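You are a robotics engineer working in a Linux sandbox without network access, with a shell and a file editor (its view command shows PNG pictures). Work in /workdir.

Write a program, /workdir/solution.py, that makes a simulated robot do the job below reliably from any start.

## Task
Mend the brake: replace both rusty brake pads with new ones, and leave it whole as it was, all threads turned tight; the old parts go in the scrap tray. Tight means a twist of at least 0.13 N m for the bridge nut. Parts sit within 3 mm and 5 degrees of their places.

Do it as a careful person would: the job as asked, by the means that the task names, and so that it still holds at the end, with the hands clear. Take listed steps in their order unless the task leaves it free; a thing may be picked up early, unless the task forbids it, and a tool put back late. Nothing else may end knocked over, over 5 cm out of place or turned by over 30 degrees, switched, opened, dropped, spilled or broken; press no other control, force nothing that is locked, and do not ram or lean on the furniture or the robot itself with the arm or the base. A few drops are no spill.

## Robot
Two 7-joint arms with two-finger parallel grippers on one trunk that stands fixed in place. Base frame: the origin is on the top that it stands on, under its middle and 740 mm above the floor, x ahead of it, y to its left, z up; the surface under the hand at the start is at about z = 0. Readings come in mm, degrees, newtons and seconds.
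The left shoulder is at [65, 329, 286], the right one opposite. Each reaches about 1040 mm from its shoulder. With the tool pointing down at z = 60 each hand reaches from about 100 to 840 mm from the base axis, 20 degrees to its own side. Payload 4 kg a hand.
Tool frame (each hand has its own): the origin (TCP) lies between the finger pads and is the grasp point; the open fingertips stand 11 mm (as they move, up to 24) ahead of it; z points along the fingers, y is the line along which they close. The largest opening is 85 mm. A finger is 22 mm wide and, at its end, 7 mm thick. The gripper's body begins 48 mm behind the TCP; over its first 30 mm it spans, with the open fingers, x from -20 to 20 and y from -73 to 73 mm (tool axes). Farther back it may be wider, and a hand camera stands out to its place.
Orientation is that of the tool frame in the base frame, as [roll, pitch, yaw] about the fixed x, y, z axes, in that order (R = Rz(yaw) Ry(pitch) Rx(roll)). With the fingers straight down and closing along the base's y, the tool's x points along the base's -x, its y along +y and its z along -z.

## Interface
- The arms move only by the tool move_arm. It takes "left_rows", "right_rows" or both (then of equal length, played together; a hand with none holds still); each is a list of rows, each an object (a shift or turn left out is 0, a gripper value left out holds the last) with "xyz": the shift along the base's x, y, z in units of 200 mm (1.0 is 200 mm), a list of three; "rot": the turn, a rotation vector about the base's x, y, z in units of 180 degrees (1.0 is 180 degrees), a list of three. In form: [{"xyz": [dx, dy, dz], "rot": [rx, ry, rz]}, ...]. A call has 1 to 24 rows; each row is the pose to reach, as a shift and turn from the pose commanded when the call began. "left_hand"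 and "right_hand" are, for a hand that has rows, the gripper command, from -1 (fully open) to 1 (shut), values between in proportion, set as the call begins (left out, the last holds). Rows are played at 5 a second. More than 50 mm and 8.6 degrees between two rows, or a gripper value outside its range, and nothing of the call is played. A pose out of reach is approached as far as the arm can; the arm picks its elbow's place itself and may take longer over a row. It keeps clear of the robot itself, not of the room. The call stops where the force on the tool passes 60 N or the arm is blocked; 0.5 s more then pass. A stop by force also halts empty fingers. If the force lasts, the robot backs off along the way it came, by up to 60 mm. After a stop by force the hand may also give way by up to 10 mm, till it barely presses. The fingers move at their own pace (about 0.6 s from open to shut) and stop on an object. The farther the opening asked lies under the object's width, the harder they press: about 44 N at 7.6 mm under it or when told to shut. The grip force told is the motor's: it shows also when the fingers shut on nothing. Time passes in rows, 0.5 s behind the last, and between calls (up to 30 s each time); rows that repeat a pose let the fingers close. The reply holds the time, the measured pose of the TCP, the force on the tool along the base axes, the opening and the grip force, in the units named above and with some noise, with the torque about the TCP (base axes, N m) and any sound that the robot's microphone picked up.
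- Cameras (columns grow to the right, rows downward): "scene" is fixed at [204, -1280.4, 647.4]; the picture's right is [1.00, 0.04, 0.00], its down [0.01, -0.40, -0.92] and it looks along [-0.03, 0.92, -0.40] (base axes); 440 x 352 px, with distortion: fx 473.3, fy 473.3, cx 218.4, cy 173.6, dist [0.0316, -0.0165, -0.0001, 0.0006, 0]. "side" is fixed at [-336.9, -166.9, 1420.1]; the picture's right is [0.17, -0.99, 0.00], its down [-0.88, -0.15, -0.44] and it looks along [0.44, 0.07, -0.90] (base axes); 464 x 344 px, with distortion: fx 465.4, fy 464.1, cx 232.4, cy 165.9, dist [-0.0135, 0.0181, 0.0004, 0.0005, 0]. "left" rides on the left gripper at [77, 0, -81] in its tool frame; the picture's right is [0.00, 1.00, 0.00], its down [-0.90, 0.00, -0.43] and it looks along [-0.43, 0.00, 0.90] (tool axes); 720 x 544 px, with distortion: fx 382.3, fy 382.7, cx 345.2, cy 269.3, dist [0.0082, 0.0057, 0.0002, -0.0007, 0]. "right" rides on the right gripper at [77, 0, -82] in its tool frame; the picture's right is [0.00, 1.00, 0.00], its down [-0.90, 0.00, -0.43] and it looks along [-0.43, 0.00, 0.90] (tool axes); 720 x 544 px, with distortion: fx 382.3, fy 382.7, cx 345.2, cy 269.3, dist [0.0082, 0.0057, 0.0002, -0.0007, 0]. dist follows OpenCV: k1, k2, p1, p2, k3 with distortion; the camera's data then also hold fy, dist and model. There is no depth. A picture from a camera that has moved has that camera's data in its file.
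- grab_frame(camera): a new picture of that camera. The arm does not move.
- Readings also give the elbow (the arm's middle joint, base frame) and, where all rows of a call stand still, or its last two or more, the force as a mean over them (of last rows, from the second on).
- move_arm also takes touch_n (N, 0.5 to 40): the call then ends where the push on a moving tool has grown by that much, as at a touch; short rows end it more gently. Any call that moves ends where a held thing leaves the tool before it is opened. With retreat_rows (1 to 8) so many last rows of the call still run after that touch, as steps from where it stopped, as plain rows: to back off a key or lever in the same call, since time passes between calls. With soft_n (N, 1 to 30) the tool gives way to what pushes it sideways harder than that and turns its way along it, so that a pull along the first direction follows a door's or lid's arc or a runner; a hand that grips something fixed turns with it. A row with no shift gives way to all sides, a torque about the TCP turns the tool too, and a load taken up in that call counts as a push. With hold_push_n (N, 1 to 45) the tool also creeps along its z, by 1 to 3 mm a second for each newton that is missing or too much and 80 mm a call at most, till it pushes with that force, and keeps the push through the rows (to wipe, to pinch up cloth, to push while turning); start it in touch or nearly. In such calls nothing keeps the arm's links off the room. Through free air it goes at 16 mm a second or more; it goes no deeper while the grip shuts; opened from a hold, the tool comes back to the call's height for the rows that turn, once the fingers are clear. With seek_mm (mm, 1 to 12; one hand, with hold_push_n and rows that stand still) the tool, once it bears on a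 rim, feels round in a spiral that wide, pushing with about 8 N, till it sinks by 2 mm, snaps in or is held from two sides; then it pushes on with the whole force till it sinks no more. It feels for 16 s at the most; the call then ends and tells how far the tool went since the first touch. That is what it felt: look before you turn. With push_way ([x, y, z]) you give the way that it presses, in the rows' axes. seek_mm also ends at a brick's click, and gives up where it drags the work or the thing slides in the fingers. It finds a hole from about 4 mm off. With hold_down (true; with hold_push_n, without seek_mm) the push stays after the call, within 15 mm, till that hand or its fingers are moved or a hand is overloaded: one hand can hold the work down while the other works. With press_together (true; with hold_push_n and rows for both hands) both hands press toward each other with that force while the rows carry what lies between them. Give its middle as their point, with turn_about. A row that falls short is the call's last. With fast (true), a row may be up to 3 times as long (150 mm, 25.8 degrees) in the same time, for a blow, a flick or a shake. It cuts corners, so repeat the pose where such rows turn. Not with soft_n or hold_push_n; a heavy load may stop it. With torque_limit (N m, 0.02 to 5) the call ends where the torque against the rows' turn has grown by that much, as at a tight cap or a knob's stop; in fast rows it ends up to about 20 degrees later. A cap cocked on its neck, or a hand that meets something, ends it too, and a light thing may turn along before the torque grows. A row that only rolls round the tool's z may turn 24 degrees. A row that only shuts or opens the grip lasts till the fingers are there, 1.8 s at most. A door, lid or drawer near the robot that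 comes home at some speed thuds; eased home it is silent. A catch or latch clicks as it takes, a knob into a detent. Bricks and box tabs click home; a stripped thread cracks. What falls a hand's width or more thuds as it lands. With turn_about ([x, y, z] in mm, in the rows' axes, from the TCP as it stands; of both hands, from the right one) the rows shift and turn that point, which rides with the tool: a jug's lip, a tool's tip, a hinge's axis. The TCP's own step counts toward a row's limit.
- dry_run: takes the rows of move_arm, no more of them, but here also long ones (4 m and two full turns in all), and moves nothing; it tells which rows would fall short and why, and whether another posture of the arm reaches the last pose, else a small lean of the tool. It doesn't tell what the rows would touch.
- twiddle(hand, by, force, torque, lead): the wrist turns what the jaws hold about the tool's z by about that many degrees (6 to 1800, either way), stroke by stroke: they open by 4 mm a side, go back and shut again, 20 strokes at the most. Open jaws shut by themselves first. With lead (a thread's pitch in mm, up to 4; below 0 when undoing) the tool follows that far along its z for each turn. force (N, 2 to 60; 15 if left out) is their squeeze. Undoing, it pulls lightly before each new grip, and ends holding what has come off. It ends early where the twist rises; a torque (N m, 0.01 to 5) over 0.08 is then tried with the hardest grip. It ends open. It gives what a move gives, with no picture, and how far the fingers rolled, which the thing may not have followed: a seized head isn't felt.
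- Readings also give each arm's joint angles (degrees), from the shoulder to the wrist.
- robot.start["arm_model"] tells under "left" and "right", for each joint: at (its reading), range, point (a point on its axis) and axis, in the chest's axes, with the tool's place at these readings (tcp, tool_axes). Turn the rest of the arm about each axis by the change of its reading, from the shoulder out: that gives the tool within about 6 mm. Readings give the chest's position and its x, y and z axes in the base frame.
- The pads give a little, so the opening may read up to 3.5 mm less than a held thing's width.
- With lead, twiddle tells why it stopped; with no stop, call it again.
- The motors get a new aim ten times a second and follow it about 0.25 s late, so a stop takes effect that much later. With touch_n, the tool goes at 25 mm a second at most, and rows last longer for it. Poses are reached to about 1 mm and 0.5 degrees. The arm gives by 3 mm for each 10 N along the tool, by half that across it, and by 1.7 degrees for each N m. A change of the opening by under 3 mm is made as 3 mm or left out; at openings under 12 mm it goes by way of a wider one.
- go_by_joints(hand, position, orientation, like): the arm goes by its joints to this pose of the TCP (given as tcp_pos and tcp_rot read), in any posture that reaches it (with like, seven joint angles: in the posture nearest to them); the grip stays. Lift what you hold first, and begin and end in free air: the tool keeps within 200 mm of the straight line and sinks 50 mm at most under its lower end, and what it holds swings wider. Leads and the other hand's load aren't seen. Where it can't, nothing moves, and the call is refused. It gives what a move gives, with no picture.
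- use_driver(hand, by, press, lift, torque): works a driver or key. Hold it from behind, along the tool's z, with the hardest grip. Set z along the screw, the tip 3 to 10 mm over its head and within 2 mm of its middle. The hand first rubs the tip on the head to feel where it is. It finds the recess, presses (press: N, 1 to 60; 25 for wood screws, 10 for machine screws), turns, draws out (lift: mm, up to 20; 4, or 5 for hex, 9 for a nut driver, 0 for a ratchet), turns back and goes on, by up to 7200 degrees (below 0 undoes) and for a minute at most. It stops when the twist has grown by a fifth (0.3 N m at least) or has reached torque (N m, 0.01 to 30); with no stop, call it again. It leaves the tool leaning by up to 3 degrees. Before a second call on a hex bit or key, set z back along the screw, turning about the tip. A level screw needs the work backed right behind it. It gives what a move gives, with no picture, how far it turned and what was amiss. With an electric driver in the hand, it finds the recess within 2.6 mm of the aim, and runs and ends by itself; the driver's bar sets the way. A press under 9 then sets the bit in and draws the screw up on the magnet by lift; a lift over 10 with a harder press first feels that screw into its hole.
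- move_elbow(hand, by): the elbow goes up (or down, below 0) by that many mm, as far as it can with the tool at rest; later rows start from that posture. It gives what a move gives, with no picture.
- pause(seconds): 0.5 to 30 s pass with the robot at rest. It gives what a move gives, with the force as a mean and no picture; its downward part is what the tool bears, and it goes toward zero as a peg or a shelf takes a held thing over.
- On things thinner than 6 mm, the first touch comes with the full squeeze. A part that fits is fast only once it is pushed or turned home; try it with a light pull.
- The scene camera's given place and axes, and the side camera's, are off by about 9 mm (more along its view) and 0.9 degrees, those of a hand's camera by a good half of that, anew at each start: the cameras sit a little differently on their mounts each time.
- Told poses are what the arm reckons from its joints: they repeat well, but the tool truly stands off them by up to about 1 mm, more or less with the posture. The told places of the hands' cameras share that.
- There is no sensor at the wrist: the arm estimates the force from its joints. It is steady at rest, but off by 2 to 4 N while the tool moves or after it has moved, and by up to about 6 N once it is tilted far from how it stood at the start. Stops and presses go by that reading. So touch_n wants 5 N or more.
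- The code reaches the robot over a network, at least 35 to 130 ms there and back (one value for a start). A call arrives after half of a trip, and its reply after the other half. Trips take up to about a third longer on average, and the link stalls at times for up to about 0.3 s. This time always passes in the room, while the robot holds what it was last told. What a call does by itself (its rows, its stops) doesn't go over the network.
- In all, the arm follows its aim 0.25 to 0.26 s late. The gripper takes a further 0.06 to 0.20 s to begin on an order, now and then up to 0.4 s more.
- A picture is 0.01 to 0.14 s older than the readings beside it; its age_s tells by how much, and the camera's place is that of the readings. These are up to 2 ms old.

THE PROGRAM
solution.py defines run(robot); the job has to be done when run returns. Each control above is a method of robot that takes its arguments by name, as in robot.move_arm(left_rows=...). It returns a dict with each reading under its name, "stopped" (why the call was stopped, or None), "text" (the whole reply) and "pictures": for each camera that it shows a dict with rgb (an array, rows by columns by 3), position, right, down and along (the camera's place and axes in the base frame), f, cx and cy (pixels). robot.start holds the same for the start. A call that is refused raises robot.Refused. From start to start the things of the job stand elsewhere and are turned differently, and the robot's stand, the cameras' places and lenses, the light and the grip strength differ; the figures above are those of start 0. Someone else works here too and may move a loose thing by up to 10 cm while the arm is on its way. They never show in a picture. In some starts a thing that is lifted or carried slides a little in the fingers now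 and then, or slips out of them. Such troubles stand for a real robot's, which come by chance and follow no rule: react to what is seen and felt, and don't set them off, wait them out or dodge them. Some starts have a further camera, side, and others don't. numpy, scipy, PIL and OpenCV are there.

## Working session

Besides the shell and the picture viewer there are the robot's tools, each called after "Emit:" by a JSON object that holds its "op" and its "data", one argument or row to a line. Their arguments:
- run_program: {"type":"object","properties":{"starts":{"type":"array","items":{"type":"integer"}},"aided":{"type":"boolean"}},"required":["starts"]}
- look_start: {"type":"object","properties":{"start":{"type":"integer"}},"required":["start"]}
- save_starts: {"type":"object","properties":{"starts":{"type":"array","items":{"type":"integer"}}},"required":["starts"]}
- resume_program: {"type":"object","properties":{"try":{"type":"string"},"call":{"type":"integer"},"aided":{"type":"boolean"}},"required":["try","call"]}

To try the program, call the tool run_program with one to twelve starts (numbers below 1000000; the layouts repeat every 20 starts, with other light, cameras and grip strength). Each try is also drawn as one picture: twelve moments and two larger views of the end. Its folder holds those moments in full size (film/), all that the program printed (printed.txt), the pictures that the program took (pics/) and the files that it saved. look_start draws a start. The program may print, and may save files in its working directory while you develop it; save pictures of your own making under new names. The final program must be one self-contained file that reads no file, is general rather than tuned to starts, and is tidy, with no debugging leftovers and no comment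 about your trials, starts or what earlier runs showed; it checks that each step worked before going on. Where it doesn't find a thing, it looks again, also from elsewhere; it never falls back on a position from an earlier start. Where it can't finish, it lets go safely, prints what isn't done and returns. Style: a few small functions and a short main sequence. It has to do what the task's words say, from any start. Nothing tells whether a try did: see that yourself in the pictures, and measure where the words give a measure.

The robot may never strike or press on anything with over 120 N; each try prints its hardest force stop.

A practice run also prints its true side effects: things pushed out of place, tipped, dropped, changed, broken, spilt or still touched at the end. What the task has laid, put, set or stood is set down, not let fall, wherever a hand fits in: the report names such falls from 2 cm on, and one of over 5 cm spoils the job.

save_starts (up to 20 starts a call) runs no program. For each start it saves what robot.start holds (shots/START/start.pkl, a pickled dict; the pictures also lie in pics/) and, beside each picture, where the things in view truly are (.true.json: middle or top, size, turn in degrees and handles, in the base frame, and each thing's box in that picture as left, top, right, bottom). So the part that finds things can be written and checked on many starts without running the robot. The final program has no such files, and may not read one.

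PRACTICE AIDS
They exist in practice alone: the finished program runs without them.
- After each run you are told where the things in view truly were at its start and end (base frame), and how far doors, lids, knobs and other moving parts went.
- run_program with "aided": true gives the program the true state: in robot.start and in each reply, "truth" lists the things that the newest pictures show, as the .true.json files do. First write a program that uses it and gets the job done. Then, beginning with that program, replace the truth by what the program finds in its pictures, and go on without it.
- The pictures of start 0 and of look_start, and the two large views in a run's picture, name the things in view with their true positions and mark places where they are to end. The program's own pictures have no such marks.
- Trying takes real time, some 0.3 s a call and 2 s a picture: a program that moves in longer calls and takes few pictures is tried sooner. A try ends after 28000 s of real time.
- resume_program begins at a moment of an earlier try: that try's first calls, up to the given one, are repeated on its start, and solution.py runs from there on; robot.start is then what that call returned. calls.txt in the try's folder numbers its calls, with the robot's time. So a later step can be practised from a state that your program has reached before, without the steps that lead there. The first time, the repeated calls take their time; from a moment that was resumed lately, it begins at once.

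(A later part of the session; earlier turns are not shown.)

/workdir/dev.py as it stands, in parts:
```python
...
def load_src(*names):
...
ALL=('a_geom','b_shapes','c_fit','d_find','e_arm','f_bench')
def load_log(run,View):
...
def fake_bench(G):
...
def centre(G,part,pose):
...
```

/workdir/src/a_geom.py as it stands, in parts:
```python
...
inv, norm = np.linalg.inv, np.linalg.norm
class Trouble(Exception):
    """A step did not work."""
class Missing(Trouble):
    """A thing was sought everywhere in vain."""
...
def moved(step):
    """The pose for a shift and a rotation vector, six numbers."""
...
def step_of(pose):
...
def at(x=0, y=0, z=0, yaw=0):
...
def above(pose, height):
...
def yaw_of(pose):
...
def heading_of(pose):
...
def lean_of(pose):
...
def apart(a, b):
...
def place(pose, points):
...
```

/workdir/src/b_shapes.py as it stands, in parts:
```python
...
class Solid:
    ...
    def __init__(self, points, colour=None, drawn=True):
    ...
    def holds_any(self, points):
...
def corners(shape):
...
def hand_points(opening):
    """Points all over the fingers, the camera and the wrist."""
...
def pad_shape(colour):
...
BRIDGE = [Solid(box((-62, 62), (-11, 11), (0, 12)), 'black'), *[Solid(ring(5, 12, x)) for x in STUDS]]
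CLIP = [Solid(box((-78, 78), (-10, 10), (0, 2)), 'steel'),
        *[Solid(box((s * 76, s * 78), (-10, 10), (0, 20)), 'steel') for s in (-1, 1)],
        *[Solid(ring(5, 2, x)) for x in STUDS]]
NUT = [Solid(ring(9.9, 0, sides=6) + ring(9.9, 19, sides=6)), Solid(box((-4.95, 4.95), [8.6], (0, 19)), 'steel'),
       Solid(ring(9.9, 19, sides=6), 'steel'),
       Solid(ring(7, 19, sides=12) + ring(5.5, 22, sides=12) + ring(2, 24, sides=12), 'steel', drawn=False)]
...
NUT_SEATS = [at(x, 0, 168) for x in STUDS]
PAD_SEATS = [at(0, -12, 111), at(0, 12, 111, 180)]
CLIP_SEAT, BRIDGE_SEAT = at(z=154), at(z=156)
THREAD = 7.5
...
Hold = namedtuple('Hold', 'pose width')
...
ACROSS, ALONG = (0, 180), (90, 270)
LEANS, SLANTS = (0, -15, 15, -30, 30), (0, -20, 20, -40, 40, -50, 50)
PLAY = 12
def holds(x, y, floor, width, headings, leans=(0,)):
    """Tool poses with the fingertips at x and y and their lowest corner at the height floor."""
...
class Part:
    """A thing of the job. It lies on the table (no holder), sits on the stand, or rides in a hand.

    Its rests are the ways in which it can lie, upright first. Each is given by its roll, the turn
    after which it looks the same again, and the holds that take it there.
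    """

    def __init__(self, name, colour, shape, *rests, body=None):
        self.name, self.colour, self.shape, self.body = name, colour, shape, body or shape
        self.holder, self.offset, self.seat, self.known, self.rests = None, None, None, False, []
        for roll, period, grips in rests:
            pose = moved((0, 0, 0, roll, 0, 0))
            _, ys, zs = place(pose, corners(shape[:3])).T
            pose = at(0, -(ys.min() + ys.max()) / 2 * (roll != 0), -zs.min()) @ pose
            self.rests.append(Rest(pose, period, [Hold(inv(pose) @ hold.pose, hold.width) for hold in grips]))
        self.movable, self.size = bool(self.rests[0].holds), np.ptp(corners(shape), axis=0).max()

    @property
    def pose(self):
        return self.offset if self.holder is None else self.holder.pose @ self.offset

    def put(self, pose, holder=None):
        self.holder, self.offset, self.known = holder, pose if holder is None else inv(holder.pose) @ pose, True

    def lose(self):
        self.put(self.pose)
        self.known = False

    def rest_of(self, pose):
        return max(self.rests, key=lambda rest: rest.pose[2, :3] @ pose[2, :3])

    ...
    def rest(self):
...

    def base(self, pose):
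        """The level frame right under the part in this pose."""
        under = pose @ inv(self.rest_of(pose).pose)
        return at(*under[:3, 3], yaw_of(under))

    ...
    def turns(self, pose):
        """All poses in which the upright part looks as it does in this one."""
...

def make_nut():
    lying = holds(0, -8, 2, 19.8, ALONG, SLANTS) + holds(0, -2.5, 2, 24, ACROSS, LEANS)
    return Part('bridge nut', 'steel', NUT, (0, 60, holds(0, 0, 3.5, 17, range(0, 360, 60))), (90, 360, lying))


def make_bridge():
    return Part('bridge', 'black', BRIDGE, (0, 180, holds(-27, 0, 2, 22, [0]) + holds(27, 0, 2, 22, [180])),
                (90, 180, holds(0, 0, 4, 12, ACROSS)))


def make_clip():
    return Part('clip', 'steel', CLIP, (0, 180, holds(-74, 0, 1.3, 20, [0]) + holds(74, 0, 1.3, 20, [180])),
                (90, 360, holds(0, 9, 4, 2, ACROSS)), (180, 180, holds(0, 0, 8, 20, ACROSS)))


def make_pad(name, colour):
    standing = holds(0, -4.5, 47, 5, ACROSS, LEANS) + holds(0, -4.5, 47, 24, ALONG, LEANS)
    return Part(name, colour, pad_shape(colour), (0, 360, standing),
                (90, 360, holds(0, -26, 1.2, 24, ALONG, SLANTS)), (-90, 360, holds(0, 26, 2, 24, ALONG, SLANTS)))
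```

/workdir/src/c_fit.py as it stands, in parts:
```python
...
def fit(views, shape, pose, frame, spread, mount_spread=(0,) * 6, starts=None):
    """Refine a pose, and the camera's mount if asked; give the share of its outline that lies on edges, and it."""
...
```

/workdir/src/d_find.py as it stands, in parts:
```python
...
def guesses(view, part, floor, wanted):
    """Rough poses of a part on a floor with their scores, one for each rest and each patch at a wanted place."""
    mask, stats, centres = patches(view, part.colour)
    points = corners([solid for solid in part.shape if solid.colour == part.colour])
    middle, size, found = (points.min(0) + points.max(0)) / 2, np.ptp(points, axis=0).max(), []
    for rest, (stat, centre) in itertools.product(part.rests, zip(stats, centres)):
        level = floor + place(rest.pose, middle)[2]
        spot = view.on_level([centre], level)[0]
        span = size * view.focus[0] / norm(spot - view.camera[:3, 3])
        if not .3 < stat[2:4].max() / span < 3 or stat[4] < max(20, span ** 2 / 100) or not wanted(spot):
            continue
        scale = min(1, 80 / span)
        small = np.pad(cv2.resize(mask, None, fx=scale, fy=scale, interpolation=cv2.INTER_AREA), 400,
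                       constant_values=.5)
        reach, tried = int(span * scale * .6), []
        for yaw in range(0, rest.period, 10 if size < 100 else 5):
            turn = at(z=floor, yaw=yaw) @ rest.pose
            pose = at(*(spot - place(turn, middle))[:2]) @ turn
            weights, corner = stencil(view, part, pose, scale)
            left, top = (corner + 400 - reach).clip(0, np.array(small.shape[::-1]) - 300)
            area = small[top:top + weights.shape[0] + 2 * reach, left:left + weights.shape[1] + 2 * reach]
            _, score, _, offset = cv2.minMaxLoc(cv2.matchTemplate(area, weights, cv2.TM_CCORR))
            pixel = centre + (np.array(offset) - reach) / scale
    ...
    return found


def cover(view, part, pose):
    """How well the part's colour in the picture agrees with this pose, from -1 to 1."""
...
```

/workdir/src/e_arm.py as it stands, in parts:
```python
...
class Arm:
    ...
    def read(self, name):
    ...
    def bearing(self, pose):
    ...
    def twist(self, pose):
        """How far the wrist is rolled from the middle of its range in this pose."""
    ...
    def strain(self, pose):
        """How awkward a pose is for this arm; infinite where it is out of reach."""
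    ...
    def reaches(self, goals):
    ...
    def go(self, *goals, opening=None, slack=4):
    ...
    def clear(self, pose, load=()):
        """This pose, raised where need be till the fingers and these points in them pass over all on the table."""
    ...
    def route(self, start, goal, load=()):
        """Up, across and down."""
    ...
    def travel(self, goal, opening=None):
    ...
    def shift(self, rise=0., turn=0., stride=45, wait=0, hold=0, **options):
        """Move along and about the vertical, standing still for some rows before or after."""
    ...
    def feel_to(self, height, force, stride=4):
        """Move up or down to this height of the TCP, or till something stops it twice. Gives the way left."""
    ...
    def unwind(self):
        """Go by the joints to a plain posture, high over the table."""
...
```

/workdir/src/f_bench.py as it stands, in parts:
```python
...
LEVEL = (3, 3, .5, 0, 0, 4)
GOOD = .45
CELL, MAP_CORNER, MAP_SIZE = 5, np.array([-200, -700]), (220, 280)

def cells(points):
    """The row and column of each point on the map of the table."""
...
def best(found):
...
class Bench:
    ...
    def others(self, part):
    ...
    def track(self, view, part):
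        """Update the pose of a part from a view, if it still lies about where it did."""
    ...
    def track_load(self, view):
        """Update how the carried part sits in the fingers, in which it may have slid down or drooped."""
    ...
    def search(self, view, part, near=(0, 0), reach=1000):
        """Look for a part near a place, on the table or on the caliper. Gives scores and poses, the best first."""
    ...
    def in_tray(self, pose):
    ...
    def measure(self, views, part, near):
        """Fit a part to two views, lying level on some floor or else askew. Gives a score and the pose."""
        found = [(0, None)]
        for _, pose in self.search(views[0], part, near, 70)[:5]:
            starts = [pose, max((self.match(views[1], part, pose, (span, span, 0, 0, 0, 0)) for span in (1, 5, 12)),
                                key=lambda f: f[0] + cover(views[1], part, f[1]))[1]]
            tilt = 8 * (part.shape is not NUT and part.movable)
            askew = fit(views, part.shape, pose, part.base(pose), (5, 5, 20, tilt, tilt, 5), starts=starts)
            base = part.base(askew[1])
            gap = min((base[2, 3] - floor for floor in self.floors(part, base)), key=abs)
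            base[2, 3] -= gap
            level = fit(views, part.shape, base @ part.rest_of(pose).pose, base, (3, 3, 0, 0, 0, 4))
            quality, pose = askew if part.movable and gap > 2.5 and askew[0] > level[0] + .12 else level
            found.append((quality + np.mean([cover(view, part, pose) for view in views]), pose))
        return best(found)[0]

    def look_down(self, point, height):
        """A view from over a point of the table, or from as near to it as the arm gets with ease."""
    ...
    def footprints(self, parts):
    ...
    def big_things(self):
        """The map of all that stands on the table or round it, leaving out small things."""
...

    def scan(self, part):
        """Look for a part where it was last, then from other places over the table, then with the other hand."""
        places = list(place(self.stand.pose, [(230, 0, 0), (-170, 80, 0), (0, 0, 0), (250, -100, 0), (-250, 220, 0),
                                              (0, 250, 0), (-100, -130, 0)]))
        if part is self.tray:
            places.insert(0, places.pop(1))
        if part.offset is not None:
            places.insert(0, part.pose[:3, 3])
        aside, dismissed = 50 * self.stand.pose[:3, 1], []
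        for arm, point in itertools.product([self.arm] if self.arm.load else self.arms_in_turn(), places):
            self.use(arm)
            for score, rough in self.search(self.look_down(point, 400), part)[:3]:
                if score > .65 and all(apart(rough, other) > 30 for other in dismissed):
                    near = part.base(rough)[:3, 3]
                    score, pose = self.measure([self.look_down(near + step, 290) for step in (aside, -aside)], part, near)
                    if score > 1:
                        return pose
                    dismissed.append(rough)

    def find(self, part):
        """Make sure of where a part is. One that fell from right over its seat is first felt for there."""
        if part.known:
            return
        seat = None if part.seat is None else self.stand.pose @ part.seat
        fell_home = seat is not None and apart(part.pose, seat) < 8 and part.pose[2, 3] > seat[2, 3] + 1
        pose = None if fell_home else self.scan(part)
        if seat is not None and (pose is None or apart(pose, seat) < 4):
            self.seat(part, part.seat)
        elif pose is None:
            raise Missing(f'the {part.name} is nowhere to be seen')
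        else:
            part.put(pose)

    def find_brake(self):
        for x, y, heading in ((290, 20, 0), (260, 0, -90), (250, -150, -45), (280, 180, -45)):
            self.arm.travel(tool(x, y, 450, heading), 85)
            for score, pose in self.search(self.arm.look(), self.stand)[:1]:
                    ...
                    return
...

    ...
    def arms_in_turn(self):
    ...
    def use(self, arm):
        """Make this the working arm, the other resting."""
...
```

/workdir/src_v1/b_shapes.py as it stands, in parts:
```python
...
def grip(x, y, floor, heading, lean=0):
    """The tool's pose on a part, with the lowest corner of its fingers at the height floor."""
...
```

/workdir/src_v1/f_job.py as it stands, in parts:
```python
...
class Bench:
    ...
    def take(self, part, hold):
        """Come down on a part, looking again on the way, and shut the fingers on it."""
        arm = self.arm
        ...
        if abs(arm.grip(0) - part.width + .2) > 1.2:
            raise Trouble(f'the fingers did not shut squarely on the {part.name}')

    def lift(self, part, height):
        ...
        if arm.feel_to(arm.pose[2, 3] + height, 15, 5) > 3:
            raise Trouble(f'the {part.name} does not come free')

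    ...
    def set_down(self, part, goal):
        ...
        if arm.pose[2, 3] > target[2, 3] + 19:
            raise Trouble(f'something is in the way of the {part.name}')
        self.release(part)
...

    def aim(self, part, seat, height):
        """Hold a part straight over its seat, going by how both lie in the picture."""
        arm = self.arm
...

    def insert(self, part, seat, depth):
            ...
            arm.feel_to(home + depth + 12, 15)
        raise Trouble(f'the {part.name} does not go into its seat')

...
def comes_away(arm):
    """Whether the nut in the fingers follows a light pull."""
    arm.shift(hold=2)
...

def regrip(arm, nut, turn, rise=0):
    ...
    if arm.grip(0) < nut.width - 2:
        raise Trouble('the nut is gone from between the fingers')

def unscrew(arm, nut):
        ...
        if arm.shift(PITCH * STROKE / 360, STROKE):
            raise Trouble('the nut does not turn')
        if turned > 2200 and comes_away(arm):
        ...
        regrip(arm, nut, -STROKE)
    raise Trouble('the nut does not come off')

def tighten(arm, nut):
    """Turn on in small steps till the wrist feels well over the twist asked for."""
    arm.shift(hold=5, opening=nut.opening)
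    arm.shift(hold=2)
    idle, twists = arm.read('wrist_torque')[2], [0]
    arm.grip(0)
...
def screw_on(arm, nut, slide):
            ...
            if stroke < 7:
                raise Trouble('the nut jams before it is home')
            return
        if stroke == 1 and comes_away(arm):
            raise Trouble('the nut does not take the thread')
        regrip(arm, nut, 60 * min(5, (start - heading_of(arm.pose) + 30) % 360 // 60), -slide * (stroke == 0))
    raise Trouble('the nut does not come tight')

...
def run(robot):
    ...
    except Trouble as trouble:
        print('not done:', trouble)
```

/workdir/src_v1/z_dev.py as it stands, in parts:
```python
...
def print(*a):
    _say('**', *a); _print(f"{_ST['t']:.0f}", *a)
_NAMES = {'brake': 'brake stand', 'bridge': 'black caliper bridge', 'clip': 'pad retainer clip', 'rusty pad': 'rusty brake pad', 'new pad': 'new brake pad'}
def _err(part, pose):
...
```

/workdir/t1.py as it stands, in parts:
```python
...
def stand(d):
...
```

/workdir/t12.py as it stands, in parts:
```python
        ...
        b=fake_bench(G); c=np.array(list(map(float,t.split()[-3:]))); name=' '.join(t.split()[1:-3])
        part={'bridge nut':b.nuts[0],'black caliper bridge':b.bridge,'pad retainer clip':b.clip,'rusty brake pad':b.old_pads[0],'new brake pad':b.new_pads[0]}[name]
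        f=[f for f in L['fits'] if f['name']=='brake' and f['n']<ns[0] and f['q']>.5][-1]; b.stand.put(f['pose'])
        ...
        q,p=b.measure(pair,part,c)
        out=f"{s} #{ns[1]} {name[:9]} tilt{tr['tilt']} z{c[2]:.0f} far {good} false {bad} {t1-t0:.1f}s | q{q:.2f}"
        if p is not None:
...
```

View /workdir/v/o.png

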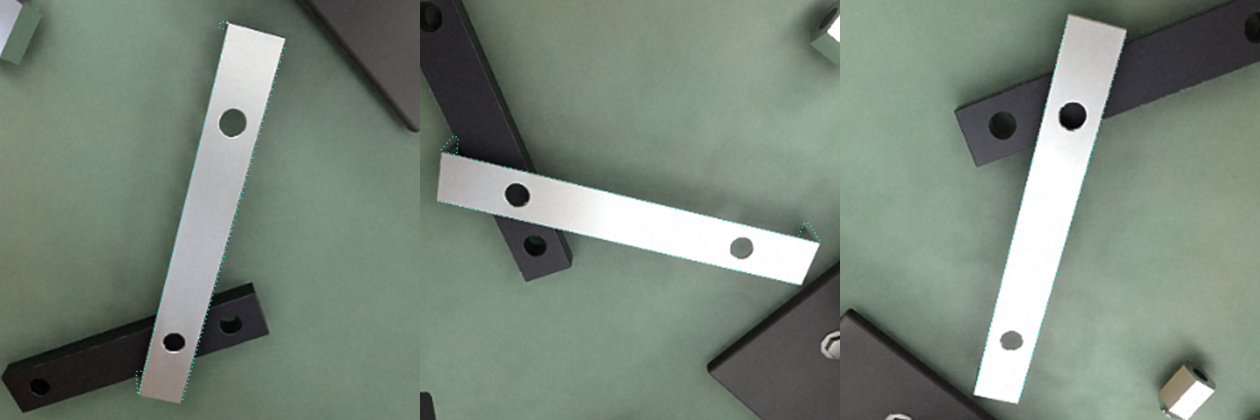

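```bash
cd /workdir && python3 - <<'E'
p='src/f_bench.py'; s=open(p).read()
s=s.replace("""            tilt = 8 * (part.shape is not NUT and part.movable)
            askew = fit(views, part.shape, pose, part.base(pose), (5, 5, 20, tilt, tilt, 5), starts=starts)
""","""            tilt = 8 * (part.shape is not NUT and part.movable)
            askew = fit(views, part.shape, pose, part.base(pose), (5, 5, 20, tilt * (not part.long), tilt, 5),
                        starts=starts)
""")
s=s.replace("""            quality, pose = askew if part.movable and gap > 2.5 and askew[0] > level[0] + .12 else level
            found.append((quality + np.mean([cover(view, part, pose) for view in views]), pose))
        return best(found)[0]
""","""            pose = askew[1] if part.movable and gap > 3 and askew[0] > level[0] + .12 else level[1]
            quality = max(level[0], askew[0] - .02 * abs(gap) * (pose is level[1]))
            found.append((quality + np.mean([cover(view, part, pose) for view in views]), pose))
        return best(found)[0]
""")
s=s.replace("        found = [(0, None)]\n        for _, pose in self.search(views[0]","        found = [(0, at(*near))]\n        for _, pose in self.search(views[0]")
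a=s.index("    def scan"); b=s.index("    def find_brake")
s=s[:a]+'''    def scan(self, part):
        """Look for a part where it was last, then from other places and lower down, then with the other hand."""
        places = list(place(self.stand.pose, [(230, 0, 0), (-170, 80, 0), (0, 0, 0), (0, 220, 0), (250, -100, 0),
                                              (-250, 220, 0), (-100, -130, 0)]))
        if part is self.tray:
            places.insert(0, places.pop(1))
        if part.offset is not None:
            places.insert(0, part.pose[:3, 3])
        aside, found = 50 * self.stand.pose[:3, 1], [(0, at())]
        for arm, height in itertools.product([self.arm] if self.arm.load else self.arms_in_turn(), (400, 290)):
            self.use(arm)
            for point in places:
                for score, rough in self.search(self.look_down(point, height), part)[:3]:
                    if score > .65 and all(apart(rough, pose) > 20 for _, pose in found):
                        near = part.base(rough)[:3, 3]
                        found.append(self.measure([self.look_down(near + s, 290) for s in (aside, -aside)], part, near))
                    if found[-1][0] > SURE:
                        return found[-1][1]
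            if best(found)[0][0] > LIKELY:
                return best(found)[0][1]

    def find(self, part):
        """Make sure of where a part is. One that fell from right over its seat is first felt for there."""
        if part.known:
            return
        seat = None if part.seat is None else self.stand.pose @ part.seat
        fell_home = seat is not None and apart(part.pose, seat) < 8 and part.pose[2, 3] > seat[2, 3] + 1
        pose = None if fell_home else self.scan(part)
        if seat is not None and (pose is None or apart(pose, seat) < 4 and pose[2, 3] < seat[2, 3] + 8):
            self.seat(part, part.seat)
        elif pose is None:
            raise Missing(f'the {part.name} is nowhere to be seen')
        else:
            part.put(pose)

'''+s[b:]
s=s.replace("GOOD = .45\n","GOOD, LIKELY, SURE = .45, .95, 1.25\n")
open(p,'w').write(s)

p='src/b_shapes.py'; s=open(p).read()
s=s.replace('''    def __init__(self, name, colour, shape, *rests, body=None):
        self.name, self.colour, self.shape, self.body = name, colour, shape, body or shape
''','''    def __init__(self, name, colour, shape, *rests, depth=0, body=None):
        self.name, self.colour, self.shape, self.depth, self.body = name, colour, shape, depth, body or shape
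''')
s=s.replace("""        self.movable, self.size = bool(self.rests[0].holds), np.ptp(corners(shape), axis=0).max()
""","""        self.size = np.ptp(corners(shape), axis=0).max()
        self.movable, self.long = bool(self.rests[0].holds), self.size > 100
""")
s=s.replace("""    after which it looks the same again, and the holds that take it there.
""","""    after which it looks the same again, and the holds that take it there. Its seat guides it over its depth.
""")
a=s.index("def make_nut")
s=s[:a]+'''def make_nut():
    standing = holds(0, 0, 3.5, 17, range(0, 360, 60))
    lying = holds(0, -8, 2, 19.8, ALONG, SLANTS) + holds(0, -2.5, 2, 24, ACROSS, LEANS)
    return Part('bridge nut', 'steel', NUT, (0, 60, standing), (90, 360, lying), depth=4.5)


def make_bridge():
    return Part('bridge', 'black', BRIDGE, (0, 180, holds(-27, 0, 2, 22, [0]) + holds(27, 0, 2, 22, [180])),
                (90, 180, holds(0, 0, 13, 12, ACROSS)), depth=24)


def make_clip():
    return Part('clip', 'steel', CLIP, (0, 180, holds(-74, 0, 1.3, 20, [0]) + holds(74, 0, 1.3, 20, [180])),
                (90, 360, holds(0, 9, 13, 2, ACROSS)), (180, 180, holds(0, 0, 13, 20, ACROSS)), depth=26)


def make_pad(name, colour):
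    standing = holds(0, -4.5, 47, 5, ACROSS, LEANS) + holds(0, -4.5, 47, 24, ALONG, LEANS)
    return Part(name, colour, pad_shape(colour), (0, 360, standing), (90, 360, holds(0, -26, 1.2, 24, ALONG, SLANTS)),
                (-90, 360, holds(0, 26, 2, 24, ALONG, SLANTS)), depth=43)
'''
open(p,'w').write(s)
p='src/d_find.py'; s=open(p).read()
s=s.replace("10 if size < 100 else 5","5 if part.long else 10")
open(p,'w').write(s)
E
cat > src/g_job.py <<'E'


# ---------------------------------------------------------------- planning a move

def survey(bench):
    bench.look_down(place(bench.stand.pose, (-120, 150, 0)), 420)


def free_spots(bench, part):
    """Three places behind the brake with room for a part and the hand, the best first."""
    taken = ~bench.bare | (bench.footprints(bench.others(part)) > 0)
    low, tall = (CELL * cv2.distanceTransform((~mask).astype(np.uint8), cv2.DIST_L2, 5)
                 for mask in (taken, bench.big_things()))
    line, rated = np.linspace((-.5, 0, 0), (.5, 0, 0), 15) * part.size, []
    for x, y in itertools.product(range(-350, 0, 10), range(100, 330, 10)):
        spot = bench.stand.pose @ at(x, y)
        under = tuple(cells(place(spot, line)).T)
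        rated.append((3 * min(low[under].min(), 50) + min(tall[under].min(), 100) - np.hypot(x, y) / 20, spot))
    spots = []
    for _, spot in best(rated):
        if len(spots) < 3 and all(apart(spot, other) > 50 for other in spots):
            spots.append(spot)
    return spots


def laid_out(part, spots, lying, cost=0):
    """Goals with their costs: the part lying in a given way on these spots, turned all round."""
    return [(cost + 15 * index, spot @ at(yaw=yaw) @ lying)
            for index, spot in enumerate(spots) for yaw in range(0, 360, 180 if part.long else 30)]


def righted(part):
    """A fallen part stood up. A long one, which no hold can stand up, is tipped so far that it rolls over."""
    if part.upright or not part.long:
        return part.rests[0].pose
    tipped = moved((0, 0, 0, -40, 0, 0)) @ part.rest.pose
    return above(tipped, -place(tipped, corners(part.shape))[:, 2].min())


def hindrance(bench, part, pose, width, crowded):
    """How much is in the way of the hand in this pose; infinite if it meets the table or a known thing."""
    points = place(pose, hand_points(width + PLAY))
    column = np.vstack([points + (0, 0, rise) for rise in range(0, 121, 15)])
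    column = column[column[:, 2] < 200]
    near = [other for other in bench.others(part) if norm(points[:, :2] - other.pose[:2, 3], axis=1).min() < other.size]
    if points[:, 2].min() < .5 or any(solid.holds_any(place(inv(p.pose), column)) for p in near for solid in p.body):
        return np.inf
    share = crowded[tuple(cells(points).T)].mean() * (pose[2, 3] < 50)
    return lean_of(pose) + 100 * (share > 0) + 200 * share


def choose(bench, part, goals, grips=None):
    """The least awkward hold and goal that an arm can carry out. That arm is put to work."""
    crowded = bench.big_things() & ~bench.footprints([bench.stand, bench.tray]).astype(bool)
    options = {arm: [] for arm in ([bench.arm] if bench.arm.load else bench.arms)}
    for hold in grips or part.rest.holds:
        start = part.pose @ hold.pose
        first = hindrance(bench, part, start, hold.width, crowded) + 1.3 * hold.width
        for cost, goal in goals if first < np.inf else ():
            end = goal @ hold.pose
            strains = {arm: arm.strain(start) + arm.strain(end) + 40 * (arm is not bench.arm) for arm in options}
            if min(strains.values()) < np.inf:
                cost += first + hindrance(bench, part, end, hold.width, crowded)
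                for arm in (arm for arm in options if cost + strains[arm] < np.inf):
                    options[arm].append((-cost - strains[arm], hold, goal))
    for _, arm in best((best(found)[0][0], arm) for arm, found in options.items() if found):
        bench.use(arm)
        for _, hold, goal in best(options[arm])[:40]:
            start, load = part.pose @ hold.pose, place(inv(hold.pose), corners(part.shape))
            if arm.reaches(arm.route(arm.pose, start) + arm.route(start, goal @ hold.pose, load)):
                return hold, goal
    raise Trouble(f'no arm finds a way to move the {part.name}')


# ---------------------------------------------------------------- handling parts

def take(bench, part, hold):
    """Come down on a part, looking again on the way, and shut the fingers on it."""
    arm, planned = bench.arm, part.pose
    for height in (110, 40):
        arm.travel(above(part.pose @ hold.pose, height), hold.width + PLAY)
        bench.track(arm.look(), part)
        if norm(step_of(inv(planned) @ part.pose)[3:]) > 60:
            raise Trouble(f'the {part.name} lies the other way round')
    goal = part.pose @ hold.pose
    arm.go(above(goal, 30))
    if arm.feel_to(goal[2, 3], 10, 5) < 2:
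        arm.go(goal)
        if abs(arm.grip(0) - hold.width) < min(2.5, hold.width * .7):
            return
    part.lose()
    raise Trouble(f'the fingers did not shut squarely on the {part.name}')


def release(arm, part):
    arm.load = None
    part.put(part.pose)
    arm.grip(arm.opening + PLAY)
    back = arm.pose @ at(z=-20)
    arm.go(back, above(back, 30))


def lift(bench, part):
    """Draw a part straight up till it is clear of everything, and see how it hangs."""
    arm, height = bench.arm, max(25, part.depth + 12) if part.pose[2, 3] > 100 else 25
    part.put(part.pose, arm)
    arm.load = part
    if arm.feel_to(arm.pose[2, 3] + height, 15, 5) > 3:
        release(arm, part)
        part.lose()
        raise Trouble(f'the {part.name} does not come free')
    arm.go(arm.clear(arm.pose, arm.load_points))
    bench.track_load(arm.look())


def set_down(bench, part, goal):
    arm = bench.arm
    arm.travel(above(goal @ inv(part.offset), 60))
    view = arm.look()
    bench.track_load(view)
    if bench.in_tray(goal):
        bench.track(view, bench.tray)
    target = goal @ inv(part.offset)
    arm.go(above(target, 22))
    arm.feel_to(target[2, 3] - 6, 5)
    if arm.pose[2, 3] > target[2, 3] + 19:
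        raise Trouble(f'something is in the way of the {part.name}')
    release(arm, part)
    part.put(goal)
    part.seat = None
    if part.level:
        bench.track(arm.look(), part)
    else:
        part.lose()


def move(bench, part, goals):
    hold, goal = choose(bench, part, goals)
    take(bench, part, hold)
    lift(bench, part)
    set_down(bench, part, goal)


def put_away(bench, part):
    """Set the part in the fingers down on a free spot."""
    held = Hold(inv(part.offset), bench.arm.opening)
    set_down(bench, part, choose(bench, part, laid_out(part, free_spots(bench, part), part.rest.pose), [held])[1])


def fetch(bench, part, seat):
    """Take a part up, ready for a seat. If need be, first stand it up or move it to a better place."""
    seats = [(0, goal) for goal in part.turns(bench.stand.pose @ seat)]
    for moves in range(5):
        bench.find(part)
        ready = part.upright and part.level
        if not ready:
            survey(bench)
        spots = free_spots(bench, part)
        goals = seats * ready + laid_out(part, spots, righted(part), 200 * ready)
        hold, goal = choose(bench, part, goals + laid_out(part, spots, part.rest.pose, 200) * (not part.upright))
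        take(bench, part, hold)
        lift(bench, part)
        if goal[2, 3] > 100:
            return hold, inv(bench.stand.pose) @ goal
        set_down(bench, part, goal)
    raise Trouble(f'the {part.name} cannot be brought to its seat')


def aim(bench, part):
    """Hold a part straight over its seat, going by how both lie in the picture."""
    arm = bench.arm
    for gap, look in ((22, True), (5, True), (3, False), (3, False)):
        arm.travel(above(bench.stand.pose @ part.seat @ inv(part.offset), part.depth + gap))
        if look:
            view = arm.look()
            bench.track(view, bench.stand)
            bench.track_load(view)


def insert(bench, part, seat):
    """Lower a held part into its seat on the brake, feeling round for it if it bears on a rim."""
    arm, part.seat = bench.arm, seat
    for _ in range(3):
        aim(bench, part)
        home = (bench.stand.pose @ seat @ inv(part.offset))[2, 3]
        arm.feel_to(home - 4, 6)
        if arm.pose[2, 3] > home + 2.5:
            arm.shift(hold=2, hold_push_n=8, seek_mm=3, push_way=[0, 0, -1])
            arm.feel_to(home - 4, 6)
        if arm.pose[2, 3] < home + 2.5:
            return
        arm.feel_to(home + part.depth + 12, 15)
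    raise Trouble(f'the {part.name} does not go into its seat')


# ---------------------------------------------------------------- turning the nuts

PITCH, STROKE = 1.25, 240
TIGHT = .13


def follow(bench, nut, hold):
    """Note how the nut in the fingers stands on its stud."""
    pose = inv(bench.stand.pose) @ bench.arm.pose @ inv(hold.pose)
    bench.seat(nut, at(nut.seat[0, 3], 0, pose[2, 3], yaw_of(pose)))


def comes_away(arm):
    """Whether the nut in the fingers follows a light pull."""
    arm.shift(hold=2)
    before = arm.read('force')[2]
    arm.shift(3.5, hold=2)
    if before - arm.read('force')[2] < 4.5:
        return True
    arm.shift(-3.5)
    return False


def regrip(arm, hold, turn, rise=0):
    arm.shift(rise, turn, wait=4, opening=hold.width + PLAY)
    if arm.grip(0) < hold.width - 2:
        raise Trouble('the nut is gone from between the fingers')


def unscrew(bench, nut, hold):
    arm = bench.arm
    for _ in range(14):
        if arm.shift(PITCH * STROKE / 360, STROKE):
            raise Trouble('the nut does not turn')
        follow(bench, nut, hold)
        if nut.seat[2, 3] > NUT_SEATS[0][2, 3] + THREAD + .3 and comes_away(arm):
            return follow(bench, nut, hold)
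        regrip(arm, hold, -STROKE)
    raise Trouble('the nut does not come off')


def tighten(arm, hold):
    """Turn on in small steps till the wrist feels well over the twist asked for."""
    arm.shift(hold=5, opening=hold.width + PLAY)
    arm.shift(hold=2)
    idle, twists = arm.read('wrist_torque')[2], [0]
    arm.grip(0)
    for _ in range(6):
        arm.shift(turn=-3)
        twists.append(arm.read('wrist_torque')[2] - idle)
        if min(twists[-2:]) > 2 * TIGHT:
            return True
    return False


def screw_on(bench, nut, hold):
    arm = bench.arm
    start, slide = heading_of(arm.pose), (inv(nut.offset) - hold.pose)[2, 3]
    arm.load = None
    bench.seat(nut, nut.seat)
    arm.shift(-1)
    for stroke in range(14):
        tight = arm.shift(-PITCH * STROKE / 360, -STROKE, torque_limit=.3) and tighten(arm, hold)
        if stroke:
            follow(bench, nut, hold)
        if tight and stroke < 7:
            raise Trouble('the nut jams before it is home')
        if tight:
            return
        if stroke == 1 and comes_away(arm):
            raise Trouble('the nut does not take the thread')
        regrip(arm, hold, 60 * min(5, (start - heading_of(arm.pose) + 30) % 360 // 60), -slide * (stroke == 0))
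    raise Trouble('the nut does not come tight')


# ---------------------------------------------------------------- the job

def park(bench, part):
    """Take a part off the brake and lay it behind it."""
    bench.find(part)
    if part.pose[2, 3] > 100:
        survey(bench)
        move(bench, part, laid_out(part, free_spots(bench, part), part.rest.pose))


def remove_nut(bench, nut):
    bench.use(bench.arms[0])
    bench.find(nut)
    if nut.holder is not bench.stand:
        return park(bench, nut)
    bench.use(bench.arms[0])
    survey(bench)
    arm = bench.arm
    hold = min(nut.rest.holds, key=lambda hold: abs(arm.twist(nut.pose @ hold.pose) + STROKE / 2))
    take(bench, nut, hold)
    unscrew(bench, nut, hold)
    lift(bench, nut)
    put_away(bench, nut)


def scrap(bench, pad):
    bench.find(bench.tray)
    bench.find(pad)
    if not bench.in_tray(pad.pose):
        goals = []
        for spot in (bench.tray.pose @ at(x, y, 4) for x in (-35, 35) for y in (-22, 22)):
            cost = 4 * max(0, 65 - min(apart(spot, p.pose) for p in bench.others(pad) if p is not bench.tray))
            goals += [(cost, spot @ at(yaw=yaw) @ rest.pose) for yaw in (0, 180) for rest in (pad.rest, pad.rests[0])]
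        move(bench, pad, goals + laid_out(pad, free_spots(bench, pad), pad.rest.pose, 400))
    if not bench.in_tray(pad.pose):
        raise Trouble('the rusty pad is not yet in the tray')


def mount(bench, part, seat):
    _, seat = fetch(bench, part, seat)
    insert(bench, part, seat)
    release(bench.arm, part)
    bench.seat(part, seat)
    bench.confirm(bench.arm.look(), part)


def mount_nut(bench, nut, seat):
    remove_nut(bench, nut)
    hold, _ = fetch(bench, nut, above(seat, THREAD))
    arm, stud = bench.arm, bench.stand.pose @ seat
    insert(bench, nut, seat @ at(z=THREAD, yaw=arm.bearing(stud) + STROKE / 2 - heading_of(stud @ hold.pose)))
    screw_on(bench, nut, hold)
    release(arm, nut)
    bench.seat(nut, nut.seat)
    bench.confirm(arm.look(), nut)


def get_clear(bench):
    """Let go of what isn't carried, rise, and lay down what is."""
    arm = bench.arm
    if not arm.load:
        arm.grip(max(arm.opening, 8) + PLAY)
    arm.feel_to(max(arm.pose[2, 3], 280), 20, 10)
    arm.unwind()
    if bench.stand.offset is not None:
        bench.find(bench.stand)
    if arm.load:
        survey(bench)
        put_away(bench, arm.load)


def attempt(bench, step, *args):
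    """Do a step, starting it afresh after each trouble. Tells whether it got done."""
    for tries in range(8):
        try:
            if tries:
                get_clear(bench)
            step(bench, *args)
            return True
        except Trouble as trouble:
            print(trouble)
            if isinstance(trouble, Missing):
                break
    return False


def run(robot):
    bench = Bench(robot)
    steps = [('find the brake', Bench.use, bench.arms[0]),
             *[('take off a nut', remove_nut, nut) for nut in bench.nuts],
             ('take off the bridge', park, bench.bridge), ('take off the clip', park, bench.clip),
             *[('scrap a rusty pad', scrap, pad) for pad in bench.old_pads],
             *[('put in a new pad', mount, pad, seat) for pad, seat in zip(bench.new_pads, PAD_SEATS)],
             ('put on the clip', mount, bench.clip, CLIP_SEAT), ('put on the bridge', mount, bench.bridge, BRIDGE_SEAT),
             *[('screw on a nut', mount_nut, nut, seat) for nut, seat in zip(bench.nuts, NUT_SEATS)]]
    while steps and attempt(bench, *steps[0][1:]):
        steps.pop(0)
    attempt(bench, get_clear)
    print('not done: ' + ', '.join(step[0] for step in steps) if steps else 'the brake is mended')
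E
sed -i 's/\[a-f\]_/[a-g]_/' build.sh; python3 t12.py "" 2>&1 | cut -c1-190 | awk '{print}' | grep -E "nut|nu |#27|#329|#316"
```

```text
0 #164 bridge nu tilt90 z9 far ['1.49'] false ['1.01', '0.97'] 0.9s | q1.44 rest1 err[-0.1  0.4 -0.4] floor 0.0 askew 0 0.6s
0 #219 bridge nu tilt90 z9 far ['1.24'] false ['0.72', '0.62'] 0.6s | q1.42 rest1 err[-0.1 -0.2 -0.4] floor 0.0 askew 0 0.6s
0 #272 pad retai tilt0 z10 far ['1.81'] false ['1.05', '1.00'] 1.9s | q1.82 rest0 err[-0.9  0.2  0. ] floor 0.0 askew 0 1.2s
5 #164 bridge nu tilt90 z9 far ['1.26'] false ['1.11', '1.02'] 0.8s | q1.49 rest1 err[ 0.3 -1.  -0.4] floor 0.0 askew 0 0.6s
5 #219 bridge nu tilt90 z9 far ['1.41'] false ['0.87', '0.72'] 0.6s | q1.48 rest1 err[-1.  -0.7 -0.4] floor 0.0 askew 0 0.7s
5 #272 pad retai tilt6 z19 far ['1.79'] false ['0.78', '0.71'] 2.9s | q0.97 rest0 err[-3.4 10.6 -9. ] floor 0.0 askew 0 1.1s
5 #329 rusty bra tilt90 z7 far ['1.26'] false ['0.45', '0.38'] 1.4s | q1.34 rest1 err[-0.1 -0.7  0. ] floor 0.0 askew 0 1.0s
6 #164 bridge nu tilt90 z9 far ['1.15'] false ['1.03', '1.00'] 0.9s | q1.56 rest1 err[-0.1  0.3 -0.4] floor 0.0 askew 0 0.7s
6 #218 bridge nu tilt90 z9 far ['1.38'] false ['0.97', '0.94'] 1.1s | q1.61 rest1 err[ 11.6 -51.9  -0.4] floor 0.0 askew 0 1.0s
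6 #270 pad retai tilt180 z10 far ['1.85'] false ['1.11', '1.09'] 3.1s | q1.66 rest2 err[-0.9  0.1  0. ] floor 0.0 askew 0 1.2s
10 #166 bridge nu tilt90 z9 far ['1.33'] false ['1.19', '1.14'] 0.8s | q1.36 rest1 err[ 0.6  1.  -0.4] floor 0.0 askew 0 1.1s
10 #220 bridge nu tilt0 z12 far ['0.86'] false ['0.99', '0.84'] 0.8s | q1.33 rest0 err[0.7 0.3 0. ] floor 0.0 askew 0 0.6s
10 #273 pad retai tilt0 z10 far ['1.86'] false ['0.80', '0.76'] 2.0s | q1.74 rest0 err[-0.   0.5  0. ] floor 0.0 askew 0 1.1s
13 #168 bridge nu tilt90 z9 far ['1.57'] false ['1.05', '1.04'] 0.7s | q1.50 rest1 err[-0.5 -0.2 -0.4] floor 0.0 askew 0 0.6s
13 #224 bridge nu tilt90 z163 far ['1.05'] false ['0.85', '0.84'] 1.1s | q1.27 rest1 err[-0.   1.2 -0.4] floor 154.0 askew 0 0.7s
13 #278 pad retai tilt90 z10 far [] false ['1.00', '0.93'] 1.7s | q1.18 rest1 err[-0.4  0.2  0. ] floor 0.0 askew 0 1.2s
14 #164 bridge nu tilt90 z9 far ['1.41'] false ['1.02', '0.96'] 1.1s | q1.42 rest1 err[ 0.1 -0.3 -0.4] floor 0.0 askew 0 0.7s
14 #219 bridge nu tilt90 z17 far [] false ['0.88', '0.76'] 0.9s | q0.00 rest0 err[ 0.  0. 12.] floor 17.0 askew 0 0.1s
14 #316 new brake tilt78 z13 far ['1.27'] false [] 0.3s | q1.54 rest1 err[-1.6 -1.2  2. ] floor 8.0 askew 0 1.1s
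15 #165 bridge nu tilt90 z9 far ['1.21'] false ['1.14', '1.04'] 1.0s | q1.52 rest1 err[-1.   0.4 -0.4] floor 0.0 askew 0 0.7s
15 #219 bridge nu tilt0 z166 far ['1.38'] false ['0.98', '0.97'] 0.8s | q1.17 rest0 err[-0.9  0.1  0. ] floor 154.0 askew 0 1.2s
15 #272 pad retai tilt0 z10 far ['1.86'] false ['1.04', '0.82'] 2.8s | q1.70 rest0 err[-1.   0.6  0. ] floor 0.0 askew 0 1.2s
```

```bash
cd /workdir && python3 - <<'E'
p='src/b_shapes.py'; s=open(p).read()
s=s.replace('''    def base(self, pose):
''','''    @property
    def level(self):
        return self.rest.pose[2, :3] @ self.pose[2, :3] > np.cos(np.radians(2))

    def base(self, pose):
''')
open(p,'w').write(s)
E
cat > t15.py <<'E'
from dev import *
import collections,time
G=load_src(*ALL); at=G['at']; norm=np.linalg.norm; inv=np.linalg.inv
N={'brake':'brake stand','bridge':'black caliper bridge','clip':'pad retainer clip','rusty pad':'rusty brake pad','new pad':'new brake pad'}
S=collections.defaultdict(list)
def conv(n,P): return P@at(yaw=30) if n=='bridge nut' else P
for run in sys.argv[1:]:
    L,V=load_log(run,G['View']); by=collections.OrderedDict()
    for f in L['fits']: by.setdefault((f['n'],f['name']),[]).append(f)
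    for (n,name),fs in by.items():
        f=fs[0]; v=V[n]; tag=v.l['tag']
        if tag.startswith('use') or len(f['a']) and name!='bridge nut' and not f['held']: continue
        if name=='bridge nut' and len(fs)>5: continue
        b=fake_bench(G); b.arm=v.arm; v.arm.load=None
        part=[p for p in b.parts if p.name==name][0]
        H=dict(f['hiders']); stand=H.get('brake',f['guess']); b.stand.put(stand)
        for nm,P in f['hiders']:
            if nm=='brake': continue
            o=[p for p in b.parts if p.name==nm and not p.known and p is not part][0]; o.put(conv(nm,P),b.stand if P[2,3]>100 and G['apart'](P,stand)<60 and P[2,3]<170 else None)
        g=conv(name,f['guess']); seated=name!='brake' and not f['held'] and g[2,3]>100
        part.put(g,v.arm if f['held'] else b.stand if seated else None)
        rec=[]; om=b.match
        def m(*a,**k): r=om(*a,**k); rec.append((a[1],r)); return r
        b.match=m; kind=name+(' held' if f['held'] else ' seated' if seated else '')
        extra=[]
        try:
            if f['held']: v.arm.load=part; b.track_load(v)
            else: b.track(v,part)
            if seated and name!='bridge nut':
                kind+=' '+tag.split()[0]
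                for dz in (0,-8,-16):
                    q,p=om(v,part,G['above'](part.pose,dz),(1,1,0,0,0,0),(1,1,1,0,0,1)); extra+=[q,G['cover'](v,part,p)]
        except G['Trouble'] as e: print(run,n,kind,e,[round(r[0],2) for _,r in rec]); continue
        q=max([r[0] for p,r in rec if p is part] or [0])
        c=centre(G,part,part.pose); T=[t for t in v.l['truth'] if t['name']==N.get(name,name)]
        if not T: continue
        t=min(T,key=lambda t:norm(t['centre']-c)); e=c-t['centre']; ey=G['wrap'](G['yaw_of'](part.pose)-t['yaw']-(30 if name=='bridge nut' else 0),part.rests[0].period)
        S[kind].append([q,norm(e[:2]),e[2],ey]+extra)
        if norm(e[:2])>2.5 or abs(e[2])>3.5 or abs(ey)>(6 if name=='bridge nut' else 2.5) or q<.45 and not extra: print(run,n,kind,f'q{q:.2f}',e.round(1),round(ey,1),'tilt',t['tilt'])
for k,a in sorted(S.items()):
    a=np.array(a); print(k,len(a),'\n   min',a.min(0),'\n   med',np.median(a,0),'\n   max',a.max(0))
E
python3 t15.py 013_start2 013_start3 013_start10 013_start11 012_start0 012_start5 2>&1 | cut -c1-150
```

```text
013_start2 67 bridge nut seated q0.45 [-0.7  0.3 -0.2] 0.6 tilt 0
013_start2 69 bridge nut seated q0.48 [ 0.   0.  -0.2] 10.0 tilt 0
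013_start2 168 rusty pad held q0.43 [ 0.7 -0.1 17.2] 0.5 tilt 1
013_start2 243 new pad held q0.81 [-0.6 -1.5 -4.5] -0.6 tilt 2
013_start3 20 bridge nut seated q0.52 [-0.3 -0.1 -0.1] 6.3 tilt 0
013_start3 22 bridge nut seated q0.40 [ 0.1 -0.2 -0.5] -2.0 tilt 0
013_start3 68 bridge nut seated q0.51 [-0.5 -0.3 -0.4] 6.5 tilt 0
013_start3 166 rusty pad held q0.24 [ 0.6  0.9 -0.4] -0.7 tilt 0
013_start3 212 new pad q0.64 [-1.2 -2.4 -0.1] 0.6 tilt 0
013_start3 219 new pad held q0.33 [-0.1 -1.9 -0.1] -0.3 tilt 0
013_start3 221 new pad held q0.78 [-1.5 -4.1 -1.6] -0.6 tilt 1
013_start3 233 new pad held q0.78 [-1.1 -3.2  0.2] -0.4 tilt 0
013_start3 235 new pad held q0.79 [-1.  -3.5 -1.3] -0.2 tilt 1
013_start3 253 new pad q0.78 [-1.1 -3.  -0. ] -0.1 tilt 0
013_start3 261 new pad held q0.69 [-1.3  3.  -0.5] -0.6 tilt 0
013_start3 263 new pad held q0.85 [-0.5  3.7 -0.7] -0.6 tilt 1
013_start3 274 new pad held q0.80 [-1.   3.4 -1.1] -0.4 tilt 1
013_start10 70 bridge nut seated q0.44 [ 0.4  0.1 -1. ] 0.5 tilt 0
013_start10 169 rusty pad held q0.22 [ 0.4 -0.3 -0.3] -0.7 tilt 0
013_start10 212 new pad held q0.33 [-0.1  0.3 -0.3] -0.4 tilt 0
013_start10 303 bridge nut held q0.37 [-0.4  0.2  0.2] -0.2 tilt 0
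013_start10 305 bridge nut held q0.44 [-0.   1.2 -0.6] -0.1 tilt 1
013_start11 20 bridge nut seated q0.44 [-0.5  0.1 -0.2] -0.5 tilt 0
013_start11 68 bridge nut seated q0.48 [-0.9 -0.2 -0.4] -7.7 tilt 0
013_start11 80 bridge nut seated q0.52 [-1.  -0.  -0.1] 10.4 tilt 0
013_start11 82 bridge nut seated q0.48 [-0.6  0.2 -0.5] -6.5 tilt 0
013_start11 245 new pad held q0.29 [0.2 1.2 0.2] 0.1 tilt 0
012_start0 66 bridge nut seated q0.54 [ 0.2 -0.3 -0.4] -16.5 tilt 0
012_start0 68 bridge nut seated q0.44 [ 0.2 -0.2 -0.7] 1.4 tilt 0
012_start0 199 new pad held q0.44 [-0.4  0.3  4.1] 0.5 tilt 1
012_start5 21 bridge nut seated q0.40 [-0.2 -0.4 -0.5] -0.0 tilt 0
012_start5 66 bridge nut seated q0.52 [-0.5 -0.7 -0.3] 12.4 tilt 0
012_start5 199 new pad held q0.27 [ 0.3 -0.   0.1] -0.1 tilt 0
012_start5 225 new pad held q0.13 [ 0.1 -0.2 -0.6] -0.0 tilt 1
012_start5 304 bridge nut held q0.42 [-0.9  0.4 -0.5] 0.3 tilt 0
brake 176 
   min [ 0.51  0.01 -0.91 -0.56] 
   med [ 0.77  0.55 -0.2   0.29] 
   max [0.92 1.54 0.38 0.84]
bridge 12 
   min [ 0.52  0.32 -0.84 -0.38] 
   med [ 0.64  0.62 -0.36  0.33] 
   max [0.66 1.14 0.07 0.95]
bridge held 16 
   min [ 0.47  0.19  0.16 -0.62] 
   med [0.7  0.74 0.89 0.43] 
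   max [0.83 1.53 1.81 0.99]
bridge nut 24 
   min [ 0.59  0.04 -0.57 -5.16] 
   med [ 0.69  0.58 -0.11 -0.37] 
   max [0.77 1.72 0.03 4.89]
bridge nut held 32 
   min [ 0.37  0.08 -0.59 -1.4 ] 
   med [0.61 0.63 1.41 0.13] 
   max [0.82 2.13 2.83 1.34]
bridge nut seated 26 
   min [  0.4    0.05  -0.97 -16.48] 
   med [ 0.48  0.5  -0.35  1.31] 
   max [ 0.56  1.06  0.08 12.41]
bridge seated mount 6 
   min [ 0.    0.8  -0.43 -0.3   0.53 -0.    0.35 -0.    0.   -0.  ] 
   med [ 0.    0.98 -0.22  0.33  0.54 -0.    0.37  0.    0.    0.  ] 
   max [0.   2.22 0.09 0.71 0.56 0.   0.4  0.   0.   0.  ]
bridge seated park 12 
   min [ 0.    0.09 -0.68 -0.39  0.35 -0.    0.27 -0.    0.   -0.  ] 
   med [ 0.    0.3  -0.1   0.34  0.41 -0.    0.29  0.    0.    0.  ] 
   max [0.   0.79 0.23 0.69 0.52 0.   0.32 0.   0.42 0.01]
clip 12 
   min [ 0.87  0.4  -0.7  -0.52] 
   med [ 0.9   1.12 -0.19  0.04] 
   max [0.93 1.68 0.06 0.94]
clip held 16 
   min [ 0.56  0.39 -0.7  -1.  ] 
   med [ 0.84  1.46 -0.1   0.23] 
   max [0.88 2.01 1.08 0.79]
clip seated mount 6 
   min [ 0.    0.95 -0.77 -0.78  0.89 -0.18  0.27 -0.15  0.2  -0.31] 
   med [ 0.    1.33 -0.37  0.06  0.91  0.18  0.51  0.2   0.36  0.19] 
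   max [ 0.    1.85 -0.05  0.85  0.93  0.21  0.65  0.23  0.44  0.23]
clip seated park 12 
   min [ 0.    0.26 -0.5  -0.5   0.9   0.05  0.25  0.13  0.23  0.13] 
   med [ 0.    0.64 -0.03  0.25  0.92  0.22  0.46  0.22  0.34  0.21] 
   max [0.   1.24 0.4  0.74 0.93 0.58 0.73 0.56 0.55 0.49]
new pad 24 
   min [ 0.62  0.08 -0.07 -0.82] 
   med [ 0.82  0.88 -0.02  0.24] 
   max [ 0.87  3.22 -0.    0.95]
new pad held 30 
   min [ 0.13  0.24 -4.52 -0.63] 
   med [ 0.7   1.16  0.19 -0.24] 
   max [0.87 4.38 4.07 0.52]
new pad seated mount 12 
   min [ 0.    0.2  -0.63 -0.29  0.56  0.53  0.41  0.5   0.29  0.42] 
   med [ 0.    1.02 -0.05  0.23  0.72  0.72  0.53  0.67  0.39  0.65] 
   max [0.   1.44 0.42 0.65 0.84 0.84 0.75 0.76 0.59 0.73]
rusty pad held 8 
   min [ 0.22  0.34 -0.44 -0.75] 
   med [0.54 0.64 0.54 0.26] 
   max [ 0.79  1.62 17.15  0.47]
rusty pad seated scrap 24 
   min [ 0.    0.03 -0.77 -0.35  0.55  0.51  0.33  0.34  0.23  0.16] 
   med [ 0.    0.75 -0.06  0.34  0.79  0.7   0.65  0.65  0.55  0.59] 
   max [0.   1.57 0.44 0.8  0.87 0.85 0.77 0.79 0.75 0.77]
scrap tray 6 
   min [ 0.91  0.28 -0.37 -0.27] 
   med [ 0.93  0.82 -0.25 -0.  ] 
   max [0.94 1.96 0.02 0.59]
```

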